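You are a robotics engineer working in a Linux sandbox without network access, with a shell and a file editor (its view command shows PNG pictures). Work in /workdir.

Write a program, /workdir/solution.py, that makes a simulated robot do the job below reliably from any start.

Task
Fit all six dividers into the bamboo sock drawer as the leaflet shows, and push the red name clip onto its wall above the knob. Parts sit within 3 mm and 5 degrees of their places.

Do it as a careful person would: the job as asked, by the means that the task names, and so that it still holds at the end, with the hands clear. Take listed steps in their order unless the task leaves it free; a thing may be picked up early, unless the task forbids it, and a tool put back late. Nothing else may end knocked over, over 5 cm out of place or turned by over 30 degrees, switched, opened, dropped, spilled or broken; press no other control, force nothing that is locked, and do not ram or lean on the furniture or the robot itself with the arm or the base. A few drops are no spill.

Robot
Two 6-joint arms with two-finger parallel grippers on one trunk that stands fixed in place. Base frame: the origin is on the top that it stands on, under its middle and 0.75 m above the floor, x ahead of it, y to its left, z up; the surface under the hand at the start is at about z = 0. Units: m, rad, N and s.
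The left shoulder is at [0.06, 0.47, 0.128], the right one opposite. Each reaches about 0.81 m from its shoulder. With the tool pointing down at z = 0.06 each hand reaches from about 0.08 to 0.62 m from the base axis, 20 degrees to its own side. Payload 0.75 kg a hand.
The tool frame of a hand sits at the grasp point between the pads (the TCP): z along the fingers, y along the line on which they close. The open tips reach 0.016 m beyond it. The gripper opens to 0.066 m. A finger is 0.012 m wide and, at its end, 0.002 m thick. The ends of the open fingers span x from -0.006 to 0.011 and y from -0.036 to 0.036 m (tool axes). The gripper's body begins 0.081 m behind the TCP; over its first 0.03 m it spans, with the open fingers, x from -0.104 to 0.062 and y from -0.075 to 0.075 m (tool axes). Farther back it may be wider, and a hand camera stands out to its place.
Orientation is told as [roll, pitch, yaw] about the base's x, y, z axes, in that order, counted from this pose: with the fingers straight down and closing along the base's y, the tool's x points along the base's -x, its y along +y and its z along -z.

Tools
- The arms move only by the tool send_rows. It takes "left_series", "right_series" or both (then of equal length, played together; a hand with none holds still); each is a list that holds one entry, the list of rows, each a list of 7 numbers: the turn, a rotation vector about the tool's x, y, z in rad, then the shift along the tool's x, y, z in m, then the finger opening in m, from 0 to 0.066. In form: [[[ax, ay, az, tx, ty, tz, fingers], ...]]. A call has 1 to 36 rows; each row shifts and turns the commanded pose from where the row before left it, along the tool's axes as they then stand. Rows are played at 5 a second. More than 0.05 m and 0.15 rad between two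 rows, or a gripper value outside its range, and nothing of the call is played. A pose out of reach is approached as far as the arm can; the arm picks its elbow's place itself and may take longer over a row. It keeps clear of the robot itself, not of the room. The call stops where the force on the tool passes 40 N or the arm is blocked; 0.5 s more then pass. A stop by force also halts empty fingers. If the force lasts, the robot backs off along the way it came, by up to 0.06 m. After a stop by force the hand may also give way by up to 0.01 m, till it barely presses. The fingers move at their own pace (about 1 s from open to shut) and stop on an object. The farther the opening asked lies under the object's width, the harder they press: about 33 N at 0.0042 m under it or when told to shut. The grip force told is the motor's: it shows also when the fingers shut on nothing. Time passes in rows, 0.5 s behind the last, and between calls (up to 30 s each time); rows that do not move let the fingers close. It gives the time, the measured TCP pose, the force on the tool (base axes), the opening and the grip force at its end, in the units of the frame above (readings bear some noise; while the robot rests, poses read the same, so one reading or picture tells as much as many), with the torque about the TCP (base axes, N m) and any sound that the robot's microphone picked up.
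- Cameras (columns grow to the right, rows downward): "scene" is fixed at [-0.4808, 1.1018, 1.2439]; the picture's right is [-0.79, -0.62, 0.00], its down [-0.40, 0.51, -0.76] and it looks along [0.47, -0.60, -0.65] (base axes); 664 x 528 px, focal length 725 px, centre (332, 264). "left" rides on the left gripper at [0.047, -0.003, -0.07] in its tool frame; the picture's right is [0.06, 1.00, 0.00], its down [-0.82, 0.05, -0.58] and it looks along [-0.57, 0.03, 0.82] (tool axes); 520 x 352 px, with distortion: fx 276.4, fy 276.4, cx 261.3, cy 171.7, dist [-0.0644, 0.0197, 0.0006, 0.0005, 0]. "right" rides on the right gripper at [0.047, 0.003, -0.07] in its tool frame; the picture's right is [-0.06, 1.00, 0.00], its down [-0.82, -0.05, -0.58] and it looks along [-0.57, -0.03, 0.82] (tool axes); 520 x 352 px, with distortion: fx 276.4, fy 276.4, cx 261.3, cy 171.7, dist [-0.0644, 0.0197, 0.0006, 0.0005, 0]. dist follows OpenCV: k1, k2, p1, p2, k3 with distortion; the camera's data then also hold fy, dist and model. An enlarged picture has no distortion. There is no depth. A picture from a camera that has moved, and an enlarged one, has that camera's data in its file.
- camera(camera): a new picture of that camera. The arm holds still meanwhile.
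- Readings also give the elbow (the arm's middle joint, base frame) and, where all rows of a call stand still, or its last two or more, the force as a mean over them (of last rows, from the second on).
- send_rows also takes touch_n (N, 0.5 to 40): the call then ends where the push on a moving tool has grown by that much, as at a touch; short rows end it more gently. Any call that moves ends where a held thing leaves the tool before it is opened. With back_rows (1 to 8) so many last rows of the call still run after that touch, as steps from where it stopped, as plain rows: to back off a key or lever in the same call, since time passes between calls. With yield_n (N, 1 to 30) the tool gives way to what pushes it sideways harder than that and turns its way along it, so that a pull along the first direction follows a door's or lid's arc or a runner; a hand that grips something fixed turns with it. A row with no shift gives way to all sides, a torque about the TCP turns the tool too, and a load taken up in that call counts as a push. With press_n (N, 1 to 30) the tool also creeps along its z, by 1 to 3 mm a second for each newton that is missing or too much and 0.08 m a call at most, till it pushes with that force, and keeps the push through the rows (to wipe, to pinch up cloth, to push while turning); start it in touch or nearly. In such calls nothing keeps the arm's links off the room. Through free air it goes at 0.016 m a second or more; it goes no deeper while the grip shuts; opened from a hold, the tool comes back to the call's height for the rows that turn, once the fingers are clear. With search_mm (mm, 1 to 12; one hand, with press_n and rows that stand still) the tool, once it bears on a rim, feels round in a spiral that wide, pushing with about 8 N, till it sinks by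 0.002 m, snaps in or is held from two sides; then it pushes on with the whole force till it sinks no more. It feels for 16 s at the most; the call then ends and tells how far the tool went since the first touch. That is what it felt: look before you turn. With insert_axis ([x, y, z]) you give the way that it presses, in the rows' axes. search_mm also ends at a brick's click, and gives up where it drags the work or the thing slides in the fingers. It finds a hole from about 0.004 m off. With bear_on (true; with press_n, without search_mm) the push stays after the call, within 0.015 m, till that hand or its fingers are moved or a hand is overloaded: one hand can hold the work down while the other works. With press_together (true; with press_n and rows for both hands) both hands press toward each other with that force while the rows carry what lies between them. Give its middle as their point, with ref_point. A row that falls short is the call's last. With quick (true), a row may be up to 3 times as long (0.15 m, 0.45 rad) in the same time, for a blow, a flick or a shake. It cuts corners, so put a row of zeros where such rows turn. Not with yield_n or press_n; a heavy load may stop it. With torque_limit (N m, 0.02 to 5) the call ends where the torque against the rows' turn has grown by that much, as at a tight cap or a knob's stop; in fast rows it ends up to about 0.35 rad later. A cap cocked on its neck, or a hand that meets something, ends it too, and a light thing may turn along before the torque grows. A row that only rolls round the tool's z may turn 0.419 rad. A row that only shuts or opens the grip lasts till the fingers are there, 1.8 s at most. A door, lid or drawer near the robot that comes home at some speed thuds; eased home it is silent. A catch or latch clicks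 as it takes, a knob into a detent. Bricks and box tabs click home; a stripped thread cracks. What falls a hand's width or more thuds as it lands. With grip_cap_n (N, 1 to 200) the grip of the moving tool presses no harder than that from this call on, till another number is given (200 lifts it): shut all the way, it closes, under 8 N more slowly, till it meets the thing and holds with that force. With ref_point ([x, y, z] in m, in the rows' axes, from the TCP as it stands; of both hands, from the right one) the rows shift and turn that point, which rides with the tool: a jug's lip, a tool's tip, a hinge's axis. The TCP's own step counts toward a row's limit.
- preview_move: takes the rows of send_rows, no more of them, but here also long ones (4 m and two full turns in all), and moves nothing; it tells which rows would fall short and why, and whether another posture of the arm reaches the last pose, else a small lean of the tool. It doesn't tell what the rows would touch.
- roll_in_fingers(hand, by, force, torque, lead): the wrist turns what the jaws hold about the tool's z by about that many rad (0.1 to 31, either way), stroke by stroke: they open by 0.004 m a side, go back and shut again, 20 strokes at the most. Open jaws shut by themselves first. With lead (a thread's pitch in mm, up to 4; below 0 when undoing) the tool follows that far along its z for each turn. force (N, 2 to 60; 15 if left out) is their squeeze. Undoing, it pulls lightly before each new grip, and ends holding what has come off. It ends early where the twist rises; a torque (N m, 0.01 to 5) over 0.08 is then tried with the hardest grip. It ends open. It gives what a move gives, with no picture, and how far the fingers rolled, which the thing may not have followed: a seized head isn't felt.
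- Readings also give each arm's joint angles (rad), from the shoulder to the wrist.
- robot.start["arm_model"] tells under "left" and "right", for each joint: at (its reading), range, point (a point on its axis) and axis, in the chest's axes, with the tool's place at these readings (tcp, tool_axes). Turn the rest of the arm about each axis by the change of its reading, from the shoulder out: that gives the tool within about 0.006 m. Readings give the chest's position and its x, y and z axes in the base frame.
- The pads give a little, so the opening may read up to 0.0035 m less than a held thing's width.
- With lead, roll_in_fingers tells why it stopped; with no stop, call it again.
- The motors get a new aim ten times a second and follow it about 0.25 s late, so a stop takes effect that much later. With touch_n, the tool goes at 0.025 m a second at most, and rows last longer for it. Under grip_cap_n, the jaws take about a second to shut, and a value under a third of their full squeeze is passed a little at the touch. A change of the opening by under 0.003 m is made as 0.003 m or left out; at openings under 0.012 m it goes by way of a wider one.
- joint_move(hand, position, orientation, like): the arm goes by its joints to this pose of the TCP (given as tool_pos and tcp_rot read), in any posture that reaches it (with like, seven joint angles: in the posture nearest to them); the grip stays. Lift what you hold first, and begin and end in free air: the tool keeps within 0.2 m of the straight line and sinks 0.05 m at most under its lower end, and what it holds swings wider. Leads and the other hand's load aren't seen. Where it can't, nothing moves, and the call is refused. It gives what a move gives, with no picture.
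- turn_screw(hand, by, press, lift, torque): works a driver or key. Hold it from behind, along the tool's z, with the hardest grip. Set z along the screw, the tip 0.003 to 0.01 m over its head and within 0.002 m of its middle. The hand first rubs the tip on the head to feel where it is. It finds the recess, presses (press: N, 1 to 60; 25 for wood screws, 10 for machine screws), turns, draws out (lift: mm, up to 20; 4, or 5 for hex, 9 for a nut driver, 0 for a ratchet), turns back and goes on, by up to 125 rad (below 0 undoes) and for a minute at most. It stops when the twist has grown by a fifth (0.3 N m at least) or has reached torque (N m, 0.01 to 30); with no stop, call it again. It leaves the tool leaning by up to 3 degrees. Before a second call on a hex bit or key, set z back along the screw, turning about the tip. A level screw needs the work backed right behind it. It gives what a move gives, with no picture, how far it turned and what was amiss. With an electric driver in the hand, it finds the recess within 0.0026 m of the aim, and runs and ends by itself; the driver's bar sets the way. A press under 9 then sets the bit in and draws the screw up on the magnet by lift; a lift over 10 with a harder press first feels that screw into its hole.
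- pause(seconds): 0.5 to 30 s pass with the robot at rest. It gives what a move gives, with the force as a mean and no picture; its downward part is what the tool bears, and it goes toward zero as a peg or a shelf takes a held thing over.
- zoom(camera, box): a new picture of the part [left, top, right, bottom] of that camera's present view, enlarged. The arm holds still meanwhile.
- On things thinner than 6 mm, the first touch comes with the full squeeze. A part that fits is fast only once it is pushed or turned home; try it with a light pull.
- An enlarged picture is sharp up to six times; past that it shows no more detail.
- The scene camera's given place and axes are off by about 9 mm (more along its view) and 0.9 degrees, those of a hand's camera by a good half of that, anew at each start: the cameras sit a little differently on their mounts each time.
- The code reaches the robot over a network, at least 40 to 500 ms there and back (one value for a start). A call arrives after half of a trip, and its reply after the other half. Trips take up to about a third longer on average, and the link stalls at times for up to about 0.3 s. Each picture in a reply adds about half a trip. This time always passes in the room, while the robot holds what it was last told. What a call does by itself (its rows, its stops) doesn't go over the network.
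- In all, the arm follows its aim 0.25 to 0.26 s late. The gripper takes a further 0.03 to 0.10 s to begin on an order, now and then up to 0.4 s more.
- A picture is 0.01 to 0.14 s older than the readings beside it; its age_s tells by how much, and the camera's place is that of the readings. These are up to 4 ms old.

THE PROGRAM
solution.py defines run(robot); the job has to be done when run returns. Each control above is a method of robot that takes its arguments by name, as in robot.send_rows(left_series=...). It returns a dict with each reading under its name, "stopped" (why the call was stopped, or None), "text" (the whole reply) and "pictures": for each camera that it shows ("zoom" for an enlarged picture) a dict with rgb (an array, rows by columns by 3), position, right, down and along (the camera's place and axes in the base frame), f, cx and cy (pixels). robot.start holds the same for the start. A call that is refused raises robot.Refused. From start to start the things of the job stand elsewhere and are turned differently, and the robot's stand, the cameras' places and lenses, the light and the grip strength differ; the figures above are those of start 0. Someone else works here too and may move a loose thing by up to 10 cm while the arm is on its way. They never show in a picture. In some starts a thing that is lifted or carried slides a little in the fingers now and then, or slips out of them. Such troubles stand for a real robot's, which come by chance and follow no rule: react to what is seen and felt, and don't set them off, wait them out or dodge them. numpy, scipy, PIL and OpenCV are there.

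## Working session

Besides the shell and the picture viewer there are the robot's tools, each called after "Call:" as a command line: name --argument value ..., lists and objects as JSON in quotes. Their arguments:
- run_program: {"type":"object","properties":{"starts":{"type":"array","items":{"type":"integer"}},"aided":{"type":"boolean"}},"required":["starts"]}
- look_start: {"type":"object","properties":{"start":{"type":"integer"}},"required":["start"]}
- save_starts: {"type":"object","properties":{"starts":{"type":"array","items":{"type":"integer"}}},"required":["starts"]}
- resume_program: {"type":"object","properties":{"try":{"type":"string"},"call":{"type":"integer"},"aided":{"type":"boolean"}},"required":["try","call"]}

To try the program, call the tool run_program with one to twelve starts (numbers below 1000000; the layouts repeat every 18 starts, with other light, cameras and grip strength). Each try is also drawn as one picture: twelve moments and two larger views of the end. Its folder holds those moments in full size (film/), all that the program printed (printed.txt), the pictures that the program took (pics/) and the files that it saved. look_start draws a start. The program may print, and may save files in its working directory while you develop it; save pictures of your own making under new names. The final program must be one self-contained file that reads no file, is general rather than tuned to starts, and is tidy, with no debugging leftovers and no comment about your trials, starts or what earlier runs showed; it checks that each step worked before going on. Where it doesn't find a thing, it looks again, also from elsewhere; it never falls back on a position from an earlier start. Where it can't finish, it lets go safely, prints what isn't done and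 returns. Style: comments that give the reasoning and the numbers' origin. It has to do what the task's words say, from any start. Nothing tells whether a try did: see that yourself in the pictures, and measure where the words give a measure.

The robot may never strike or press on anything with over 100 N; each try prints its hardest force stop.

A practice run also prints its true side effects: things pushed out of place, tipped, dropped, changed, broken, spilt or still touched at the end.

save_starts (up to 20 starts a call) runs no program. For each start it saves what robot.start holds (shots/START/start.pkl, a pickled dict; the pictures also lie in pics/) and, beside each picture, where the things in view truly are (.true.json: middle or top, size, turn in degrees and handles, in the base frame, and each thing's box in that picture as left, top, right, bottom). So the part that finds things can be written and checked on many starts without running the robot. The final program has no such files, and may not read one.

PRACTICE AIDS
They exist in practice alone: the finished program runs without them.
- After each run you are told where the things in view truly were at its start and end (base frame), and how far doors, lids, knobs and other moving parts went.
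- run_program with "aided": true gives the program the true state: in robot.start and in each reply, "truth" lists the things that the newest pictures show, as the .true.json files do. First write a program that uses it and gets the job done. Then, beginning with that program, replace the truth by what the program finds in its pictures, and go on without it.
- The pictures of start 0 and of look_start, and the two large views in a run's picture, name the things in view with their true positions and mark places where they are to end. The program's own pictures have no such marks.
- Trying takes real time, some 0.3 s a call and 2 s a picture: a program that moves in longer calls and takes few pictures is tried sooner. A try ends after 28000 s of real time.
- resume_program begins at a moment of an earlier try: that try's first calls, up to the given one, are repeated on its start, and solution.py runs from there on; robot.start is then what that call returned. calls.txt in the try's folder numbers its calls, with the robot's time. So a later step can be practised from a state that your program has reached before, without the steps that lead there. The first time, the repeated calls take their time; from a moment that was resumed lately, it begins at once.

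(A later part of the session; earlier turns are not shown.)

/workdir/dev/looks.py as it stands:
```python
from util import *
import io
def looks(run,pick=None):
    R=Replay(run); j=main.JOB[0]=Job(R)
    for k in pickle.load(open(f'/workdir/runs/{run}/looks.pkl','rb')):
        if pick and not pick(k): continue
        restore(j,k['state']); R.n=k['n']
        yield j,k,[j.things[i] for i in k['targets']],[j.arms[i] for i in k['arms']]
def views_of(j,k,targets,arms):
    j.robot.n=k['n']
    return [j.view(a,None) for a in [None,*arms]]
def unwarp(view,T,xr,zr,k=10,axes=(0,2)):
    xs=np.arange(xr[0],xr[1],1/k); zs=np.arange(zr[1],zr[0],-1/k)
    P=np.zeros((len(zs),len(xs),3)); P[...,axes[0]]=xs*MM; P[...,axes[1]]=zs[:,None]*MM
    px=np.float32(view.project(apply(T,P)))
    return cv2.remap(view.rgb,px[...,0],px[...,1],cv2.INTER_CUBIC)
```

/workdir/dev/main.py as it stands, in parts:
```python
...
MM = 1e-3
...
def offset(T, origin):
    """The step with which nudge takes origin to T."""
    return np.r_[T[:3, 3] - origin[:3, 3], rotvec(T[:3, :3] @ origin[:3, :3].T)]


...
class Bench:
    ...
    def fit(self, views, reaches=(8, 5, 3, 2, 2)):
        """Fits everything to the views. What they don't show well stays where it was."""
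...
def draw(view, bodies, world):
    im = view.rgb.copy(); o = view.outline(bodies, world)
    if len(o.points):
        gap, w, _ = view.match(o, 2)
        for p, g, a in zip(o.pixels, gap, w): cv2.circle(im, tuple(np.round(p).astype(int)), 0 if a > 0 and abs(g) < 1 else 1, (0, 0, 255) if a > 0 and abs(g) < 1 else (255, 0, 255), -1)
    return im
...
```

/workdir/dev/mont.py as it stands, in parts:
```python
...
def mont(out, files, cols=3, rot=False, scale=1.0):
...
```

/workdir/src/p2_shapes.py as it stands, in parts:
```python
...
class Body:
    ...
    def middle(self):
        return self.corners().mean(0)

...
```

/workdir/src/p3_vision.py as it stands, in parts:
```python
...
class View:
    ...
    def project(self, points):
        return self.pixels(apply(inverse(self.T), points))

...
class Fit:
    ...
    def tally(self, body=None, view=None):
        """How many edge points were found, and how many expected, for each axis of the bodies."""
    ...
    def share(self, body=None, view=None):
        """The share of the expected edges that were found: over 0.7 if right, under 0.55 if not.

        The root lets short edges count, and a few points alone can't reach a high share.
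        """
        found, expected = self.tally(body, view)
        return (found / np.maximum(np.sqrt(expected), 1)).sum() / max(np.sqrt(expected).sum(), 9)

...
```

```bash
cd /workdir/dev; cat > t18.py <<'EOF'
from looks import *
ims=[]
for run in ('013_start1','013_start9'):
    for j,k,t,a in looks(run): pass
    v=views_of(j,k,t,a); f=j.fit(v)
    print([[ (f.tally(b,w)) for w in v] for b in t][run[-1]=='9'])
    ims+=[draw(v[0],j.things,j.things)[:,:520],draw(v[1],j.things,j.things)[::-1,::-1].copy(),draw(v[2],j.things,j.things)[::-1,::-1].copy()]
mont('/workdir/pics/a.png',ims,3)
EOF
python t18.py
```

```text
[[array([29.74,  0.  ,  0.  ]), array([92.3,  0. ,  0. ])], [array([44.4 ,  1.91,  0.  ]), array([49.5 ,  2.  ,  0.25])], [array([105.38,   0.  ,   7.97]), array([112.23,   0.  ,  48.  ])]]
[[array([0., 0., 0.]), array([0., 0., 0.])], [array([ 3.  , 11.96,  3.76]), array([ 4.  , 17.48, 14.  ])], [array([21.23,  0.38, 16.91]), array([43.8 ,  1.79, 29.  ])]]
```

View /workdir/pics/a.png

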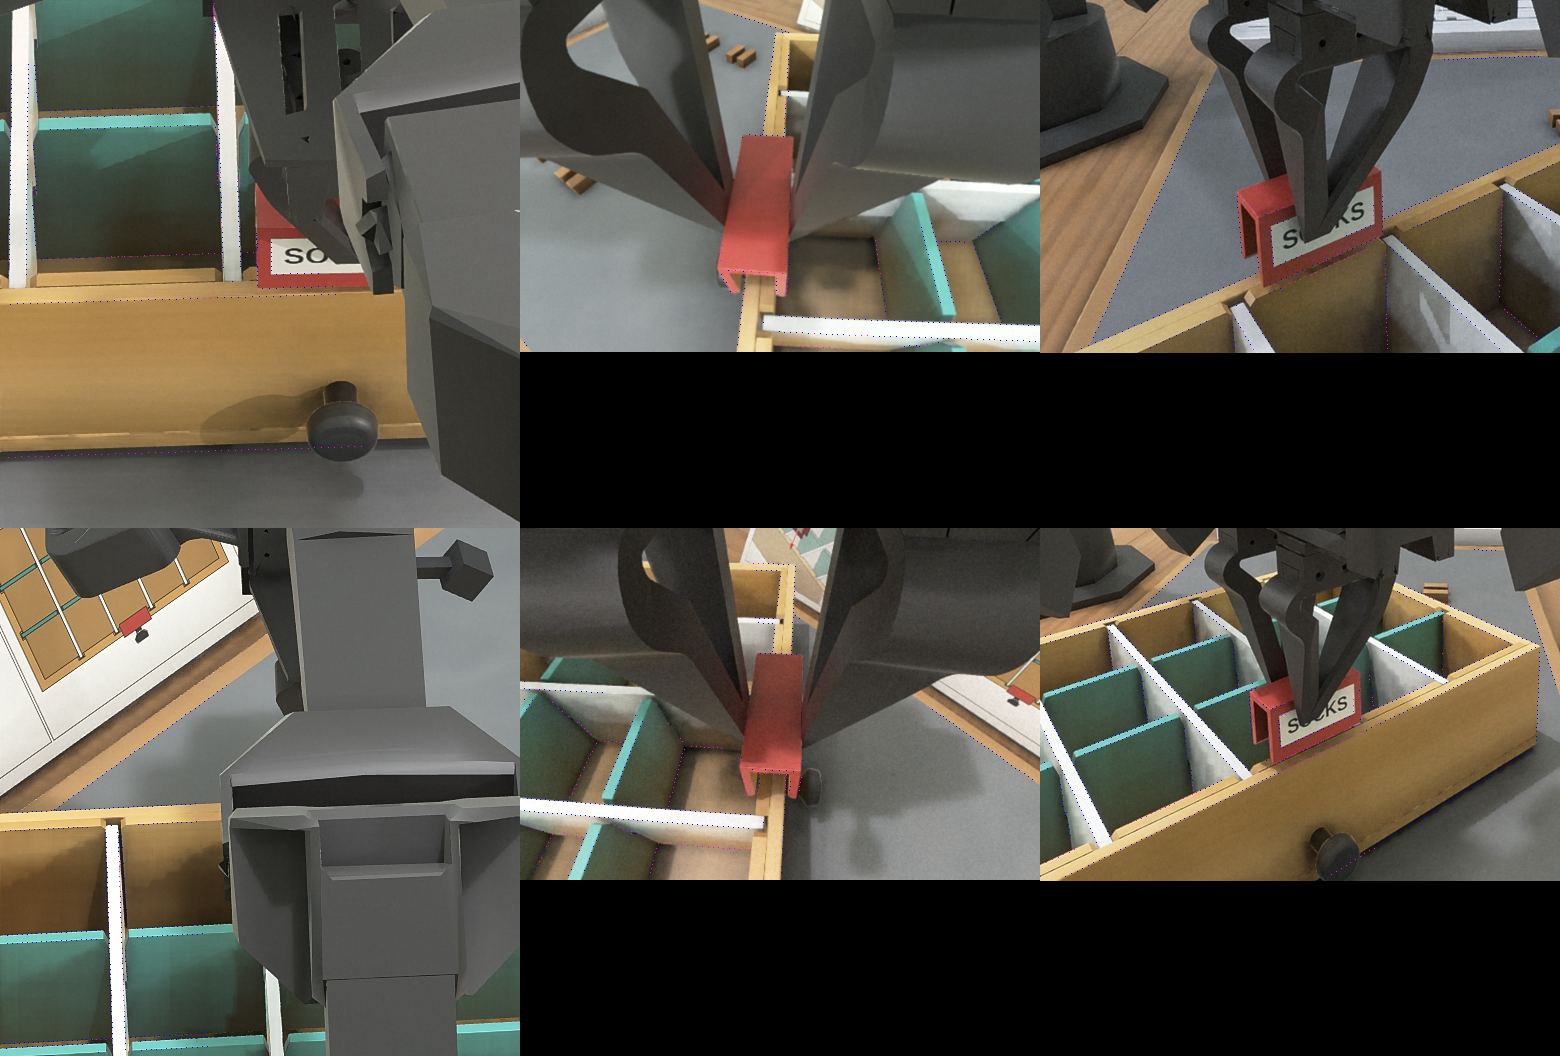

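```bash
cd /workdir/dev; cat > t18.py <<'EOF'
from looks import *
ims=[]
for j,k,t,a in looks('013_start9'): pass
v=views_of(j,k,t,a)
for reaches in ((8,5,3,2,2),(5,3,2,2)):
    T=t[1].T; f=j.fit(v,reaches); print(f.share(t[1]),offset(t[1].T,T)/MM,[offset(w.T,w.expected)/MM for w in v[1:]])
    for w in v[1:]:
        im=draw(w,j.things,j.things,4); c=(w.project(t[1].middle())*4).astype(int)
        ims.append(im[c[1]-330:c[1]+330,c[0]-280:c[0]+280][::-1,::-1].copy())
mont('/workdir/pics/a.png',ims[:2],2)
EOF
python t18.py
```

```text
0.5299554192796866 [-0.07 -0.74  0.85 -4.02  1.62  5.02] [array([ 0.12, -0.41,  0.69, -0.97,  0.47,  0.09]), array([-0.1 , -0.09, -0.1 , -0.4 ,  0.98, -0.26])]
0.5528982554269622 [ 0.03  0.01  0.09 -0.62  0.17  0.22] [array([ 0.18, -0.35,  0.71, -1.18,  0.67,  0.11]), array([-0.14, -0.13, -0.11, -0.35,  0.94, -0.32])]
```

View /workdir/pics/a.png

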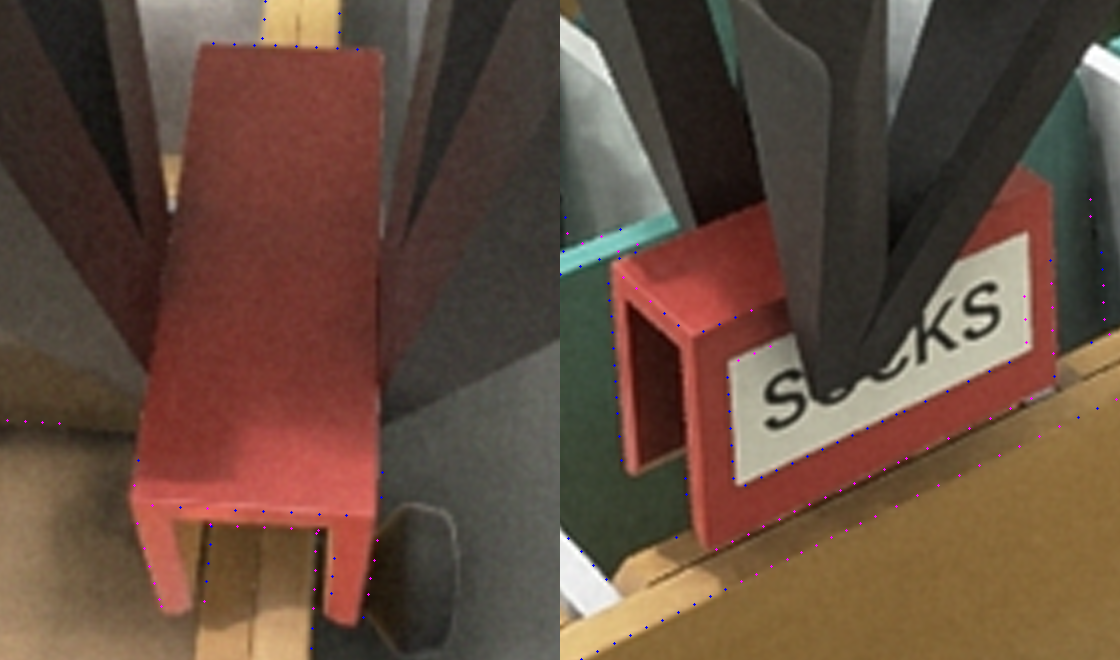

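```bash
cd /workdir && wc -l src/*.py dev/*.py && cat src/p1_geometry.py src/p2_shapes.py
```

```text
    87 src/p1_geometry.py
   198 src/p2_shapes.py
   474 src/p3_vision.py
   255 src/p4_arm.py
   276 src/p5_bench.py
   353 src/p6_job.py
    35 dev/base.py
    18 dev/dump.py
    14 dev/fing0.py
    62 dev/fing1.py
    27 dev/kin0.py
    46 dev/kin1.py
    13 dev/kin2.py
    16 dev/looks.py
  1702 dev/main.py
    14 dev/mont.py
    15 dev/mv1.py
    40 dev/rec.py
    17 dev/sim0.py
    20 dev/t1.py
    26 dev/t10.py
    17 dev/t11.py
    10 dev/t12.py
    14 dev/t13.py
     5 dev/t14.py
     6 dev/t15.py
    15 dev/t16.py
    10 dev/t17.py
    10 dev/t18.py
    64 dev/t2.py
     8 dev/t3.py
    17 dev/t4.py
    20 dev/t5.py
     7 dev/t6.py
    15 dev/t7.py
    13 dev/t8.py
     8 dev/t9.py
    59 dev/tail.py
    67 dev/util.py
   214 dev/vis.py
  4287 total
"""Fits six dividers into the sock drawer and pushes the name clip onto its front wall.

The leaflet's order: two long dividers (slots up), four short ones across them (slots down),
then the clip above the knob.

The grooves leave about a millimetre of play, while the arms are off by a centimetre and some
degrees. So everything rests on fitting the parts' known outlines to pictures: first to map
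the table and to calibrate both arms, then to measure each held part against the drawer while
the free hand watches from the side.
"""
import functools
import itertools

import cv2
import numpy as np
from scipy.optimize import least_squares
from scipy.spatial.transform import Rotation

MM = 1e-3
DEG = np.pi / 180


class Trouble(Exception):
    """A step did not work."""


# ---------------------------------------------------------------------------------------------
# Poses (4 x 4 matrices)
# ---------------------------------------------------------------------------------------------

def pose(rotation=np.eye(3), place=(0, 0, 0)):
    T = np.eye(4)
    T[:3, :3], T[:3, 3] = rotation, place
    return T


def matrix(vector):
    return cv2.Rodrigues(np.array(vector, float))[0]


def rotvec(R):
    axis = np.array([R[2, 1] - R[1, 2], R[0, 2] - R[2, 0], R[1, 0] - R[0, 1]]) / 2
    sin, cos = np.linalg.norm(axis), (np.trace(R) - 1) / 2
    if sin < 1e-6:
        return axis if cos > 0 else cv2.Rodrigues(np.array(R))[0].ravel()
    return axis * np.arctan2(sin, cos) / sin


def shift(x=0.0, y=0.0, z=0.0):
    return pose(place=(x, y, z))


def turn(x=0.0, y=0.0, z=0.0):
    return pose(matrix((x, y, z)))


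def inverse(T):
    return pose(T[:3, :3].T, -T[:3, :3].T @ T[:3, 3])


def apply(T, points):
    return np.asarray(points) @ T[:3, :3].T + T[:3, 3]


def nudge(T, step):
    """T shifted by step[:3] and turned about its own origin by step[3:], in base axes."""
    return pose(matrix(step[3:]) @ T[:3, :3], T[:3, 3] + step[:3])


def offset(T, origin):
    """The step with which nudge takes origin to T."""
    return np.r_[T[:3, 3] - origin[:3, 3], rotvec(T[:3, :3] @ origin[:3, :3].T)]


def heading(T):
    return np.arctan2(T[1, 0], T[0, 0])


def unit(vectors):
    return vectors / (np.linalg.norm(vectors, axis=-1, keepdims=True) + 1e-12)


def span(reach, step):
    """Evenly spaced values from -reach to reach, zero among them."""
    return np.linspace(-reach, reach, 2 * int(np.ceil(reach / step - 1e-9)) + 1)


# ---------------------------------------------------------------------------------------------
# What the things look like. Sizes are in mm, measured on the parts in enlarged pictures. Each
# thing's origin is the middle of its foot, with x along its length and z up.
# ---------------------------------------------------------------------------------------------

# Typical RGB of each material's upward and sideward faces. Only the ratios between neighbouring
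# faces are used, which neither exposure nor a colour cast changes.
COLOURS = {
    'beyond': ((150, 150, 140), (150, 150, 140)),
    'mat': ((125, 125, 125), (125, 125, 125)),
    'table': ((185, 135, 92), (150, 100, 60)),
    'ply': ((205, 160, 100), (150, 105, 60)),
    'block': ((140, 100, 70), (90, 60, 40)),
    'bamboo': ((245, 205, 125), (175, 125, 55)),
    'floor': ((220, 172, 102), (175, 125, 55)),
    'groove': ((140, 100, 50), (100, 65, 25)),
    'green': ((120, 200, 175), (55, 125, 105)),
    'white': ((235, 235, 235), (160, 160, 152)),
    'red': ((215, 90, 75), (150, 45, 40)),
    'dark': ((55, 50, 47), (45, 42, 40)),
}
MATERIAL = {name: i for i, name in enumerate(COLOURS)}
# Log brightness, red against green and green against blue. The last two weigh more, because
# shadows hardly change them.
SHADE_AXES = np.array([[1 / 3, 1.5, 0], [1 / 3, -1.5, 1.2], [1 / 3, 0, -1.2]], np.float32)


def shade(rgb):
    return np.log(np.asarray(rgb, np.float32) + 12) @ SHADE_AXES


SHADES = shade(list(COLOURS.values()))

MAT_Z = 8.5 * MM                      # top of the work board, above the table
RIM, FLOOR = 72 * MM, 12 * MM         # the drawer's, above its foot
LONG_GROOVES = (-32, 32)              # across the drawer; also the short dividers' slots
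SHORT_GROOVES = (-93, -31, 31, 93)    # along the drawer; also the long dividers' slots
KNOB = np.array([0, -105.5, 37]) * MM  # where the knob's stem meets the front wall


class Shape:
    """A solid made of boxes, with points a millimetre apart along its telling edges."""

    def __init__(self, boxes, edges=()):
        sides = np.array([box[:3] for box in boxes], float) * MM
        self.low, self.high = sides.min(2), sides.max(2)
        self.material = np.array([MATERIAL[box[3]] for box in boxes])
        self.corners = np.array(list(itertools.product(*zip(self.low.min(0), self.high.max(0)))))
        self.half_length, self.half_width, self.height = self.high.max(0)
        self.hues = SHADES[self.material[0], :, 1:]
        if edges:
            ends = np.array([[[v[k] if isinstance(v, tuple) else v for v in edge] for k in (0, 1)]
                             for edge in edges], float) * MM
            along = ends[:, 1] - ends[:, 0]
            counts = np.round(np.linalg.norm(along, axis=1) / MM).astype(int)
            edge = np.repeat(np.arange(len(edges)), counts)
            self.count = counts[edge]
            self.rank = np.concatenate([np.arange(n) - n // 2 for n in counts])
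            fraction = (self.rank + self.count // 2 + 0.5) / self.count
            self.points = ends[edge, 0] + fraction[:, None] * along[edge]
            self.tangents = unit(along[edge])
            self.axis = np.abs(self.tangents).argmax(1)


def drawer_shape():
    """330 x 210 x 72, on 3 mm feet; 6 mm walls with a 5 mm lining that has 6.2 mm grooves."""
    boxes, edges = [((-164, 164), (-104, 104), (3, 12), 'floor')], []
    walls = ((165, 105, SHORT_GROOVES, False), (105, 165, LONG_GROOVES, True))
    for (half, out, grooves, swap), s in itertools.product(walls, (-1, 1)):
        outer, back, inner = s * out, s * (out - 6), s * (out - 11)
        wall = [((-half, half), (outer, back), (3, 72), 'bamboo')]
        lines = [((2 - half, half - 2), outer, z) for z in (3, 72)]
        lines.append((s * half * (-1 if swap else 1), outer, (5, 70)))
        cuts = [6 - half] + [g + k * 3.1 for g in grooves for k in (-1, 1)] + [half - 6]
        for a, b in zip(cuts[::2], cuts[1::2]):
            wall.append(((a, b), (back, inner), (3, 72), 'bamboo'))
            lines += [((a + 7, b - 7), inner, z) for z in (12, 72)]
        for g in grooves:  # a thin skin gives each groove its shadowed colour
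            wall.append(((g - 3.1, g + 3.1), (back, back - s * 0.05), (12, 71.9), 'groove'))
            for k in (-1, 1):
                wall.append(((g + k * 3.1, g + k * 3.05), (back, inner + s * 0.05), (12, 71.9),
                             'groove'))
                lines.append((g + k * 3.1, inner, (16, 67)))
        boxes += [(b[1], b[0], *b[2:]) if swap else b for b in wall]
        edges += [(e[1], e[0], e[2]) if swap else e for e in lines]
    return Shape(boxes, edges)


def divider_shape(half, slots, slot_width, slots_up, material):
    """5 thick and 58 high, with slots 30 deep. Edges stop short of the chamfered corners."""
    back, root, mouth, way = (0, 28, 58, 1) if slots_up else (58, 30, 0, -1)
    flanks = [g + k * slot_width / 2 for g in slots for k in (-1, 1)]
    cuts = [-half] + flanks + [half]
    teeth = list(zip(cuts[::2], cuts[1::2]))
    boxes = [((-half, half), (-2.5, 2.5), (back, root), material)]
    boxes += [(tooth, (-2.5, 2.5), (0, 58), material) for tooth in teeth]
    edges = [(x, (-1.5, 1.5), 58) for x in (-half, half)]
    for y in (-2.5, 2.5):
        edges += [((4 - half, half - 4), y, back)] + [((a + 4, b - 4), y, mouth) for a, b in teeth]
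        edges += [(x, y, (5, 56)) for x in (-half, half)]
        edges += [(x, y, (root + 2 * way, mouth - 6 * way)) for x in flanks]
        edges += [((g - 2, g + 2), y, root) for g in slots]
    return Shape(boxes, edges)


def clip_shape():
    """A channel 48 x 18 x 26, open below, with a label of 40 x 15 on both sides."""
    boxes, edges = [((-24, 24), (-9, 9), (23, 26), 'red')], []
    for s in (-1, 1):
        boxes += [((-24, 24), (9 * s, 5.9 * s), (0, 26), 'red'),
                  ((-20, 20), (9 * s, 9.05 * s), (6, 21), 'white')]
        edges += [((-23, 23), 9 * s, z) for z in (0, 26)] + [(24 * s, (-8, 8), 26)]
        edges += [((-19, 19), 9.05 * s, z) for z in (6, 21)] + [(24 * s, (-5, 5), 23)]
        for k in (-1, 1):
            edges += [(24 * k, 9 * s, (1, 25)), (24 * k, 5.9 * s, (4, 22)),
                      (20 * k, 9.05 * s, (7, 20))]
    return Shape(boxes, edges)


def board_shape():
    """A grey mat of 856 x 376 with a plywood border, and the table round it."""
    boxes = [((-428, 428), (-188, 188), (-1, 0), 'mat'),
             ((-440, 440), (-200, 200), (-8.5, -1), 'ply'),
             ((-1200, 1200), (-450, 450), (-30, -8.5), 'table')]
    edges = [e for s in (-1, 1) for e in (((-425, 425), 188 * s, 0), (428 * s, (-185, 185), 0))]
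    return Shape(boxes, edges)


def hand_shape(opening):
    """The gripper in its tool frame, a little oversize: it serves to tell what it hides."""
    boxes = [((-25, 25), (-78, 78), (-118, -76)), ((-35, 35), (-35, 35), (-230, -118)),
             ((-115, -35), (-30, 30), (-160, -90)), ((20, 66), (-11, 11), (-96, -84))]
    for s in (-1, 1):
        inner = opening / 2 / MM - 0.5
        boxes.append(((-32, 32), (s * inner, s * (inner + 24)), (-76, -45)))
        for back in (4, 8, 13, 19, 26, 34, 46, 62):  # the fingers taper toward their tips
            outer = inner + min(3 + 0.45 * back, 24)
            boxes.append(((-2.5 - 0.36 * back, 10 + 0.2 * back), (s * inner, s * outer),
                          (17 - back, 17 - 0.7 * back + 3)))
    return Shape([(*box, 'dark') for box in boxes])


DRAWER, CLIP, BOARD = drawer_shape(), clip_shape(), board_shape()
LONG = divider_shape(157.3, SHORT_GROOVES, 6.8, True, 'green')
SHORT = divider_shape(97.5, LONG_GROOVES, 6.4, False, 'white')
RACKS = {shape: Shape([((s * x - 12, s * x + 12), (-13, 13), (0, 12), 'block') for s in (-1, 1)])
         for shape, x in ((LONG, 100), (SHORT, 64))}  # the blocks in which the dividers stand
UPPER_ARM = Shape([((-30, 30), (-30, 30), (0, 300), 'dark'),
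                   ((-60, 60), (-60, 60), (-90, 70), 'dark'),
                   ((-35, 85), (-56, 56), (245, 335), 'dark')])
FOREARM = Shape([((-30, 30), (-45, 45), (0, 330), 'dark')])


class Body:
    """A shape at a pose."""

    def __init__(self, shape, T):
        self.shape, self.T = shape, T

    def corners(self):
        return apply(self.T, self.shape.corners)

    def middle(self):
        return self.corners().mean(0)

    def distances(self, points):
        local = apply(inverse(self.T), points)[:, None]
        outside = np.maximum(np.maximum(self.shape.low - local, local - self.shape.high), 0)
        return np.sqrt((outside ** 2).sum(2).min(1))


def cast(origin, rays, bodies):
    """For each ray: how far along it the first body is, its material, and 1 for a side face."""
    depth = np.full(len(rays), np.inf)
    material, sideward = np.zeros((2, len(rays)), int)
    for body in bodies:
        R = body.T[:3, :3]
        start, local = (origin - body.T[:3, 3]) @ R, (rays @ R).astype(np.float32)
        slope = 1 / np.where(np.abs(local) < 1e-9, 1e-9, local)
        low, high = np.float32(body.shape.low - start), np.float32(body.shape.high - start)
        a, b = low.min(0) * slope, high.max(0) * slope
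        leave = np.maximum(a, b).min(1)
        i = np.flatnonzero((np.minimum(a, b).max(1) <= leave) & (leave > 0))
        if not len(i):
            continue
        a, b = (side.T[:, None, :] * slope[i].T[:, :, None] for side in (low, high))
        faces = np.minimum(a, b)
        enter = faces.max(0)
        enter[(enter > np.maximum(a, b).min(0)) | (enter <= 0)] = np.inf
        row, box = np.arange(len(i)), enter.argmin(1)
        axis = faces[:, row, box].argmax(0)
        nearer = enter[row, box] < depth[i]
        depth[i[nearer]] = enter[row, box][nearer]
        material[i[nearer]] = body.shape.material[box[nearer]]
        sideward[i[nearer]] = (-np.sign(local[i, axis]) * R[2, axis] < 0.7)[nearer]
    return depth, material, sideward
```

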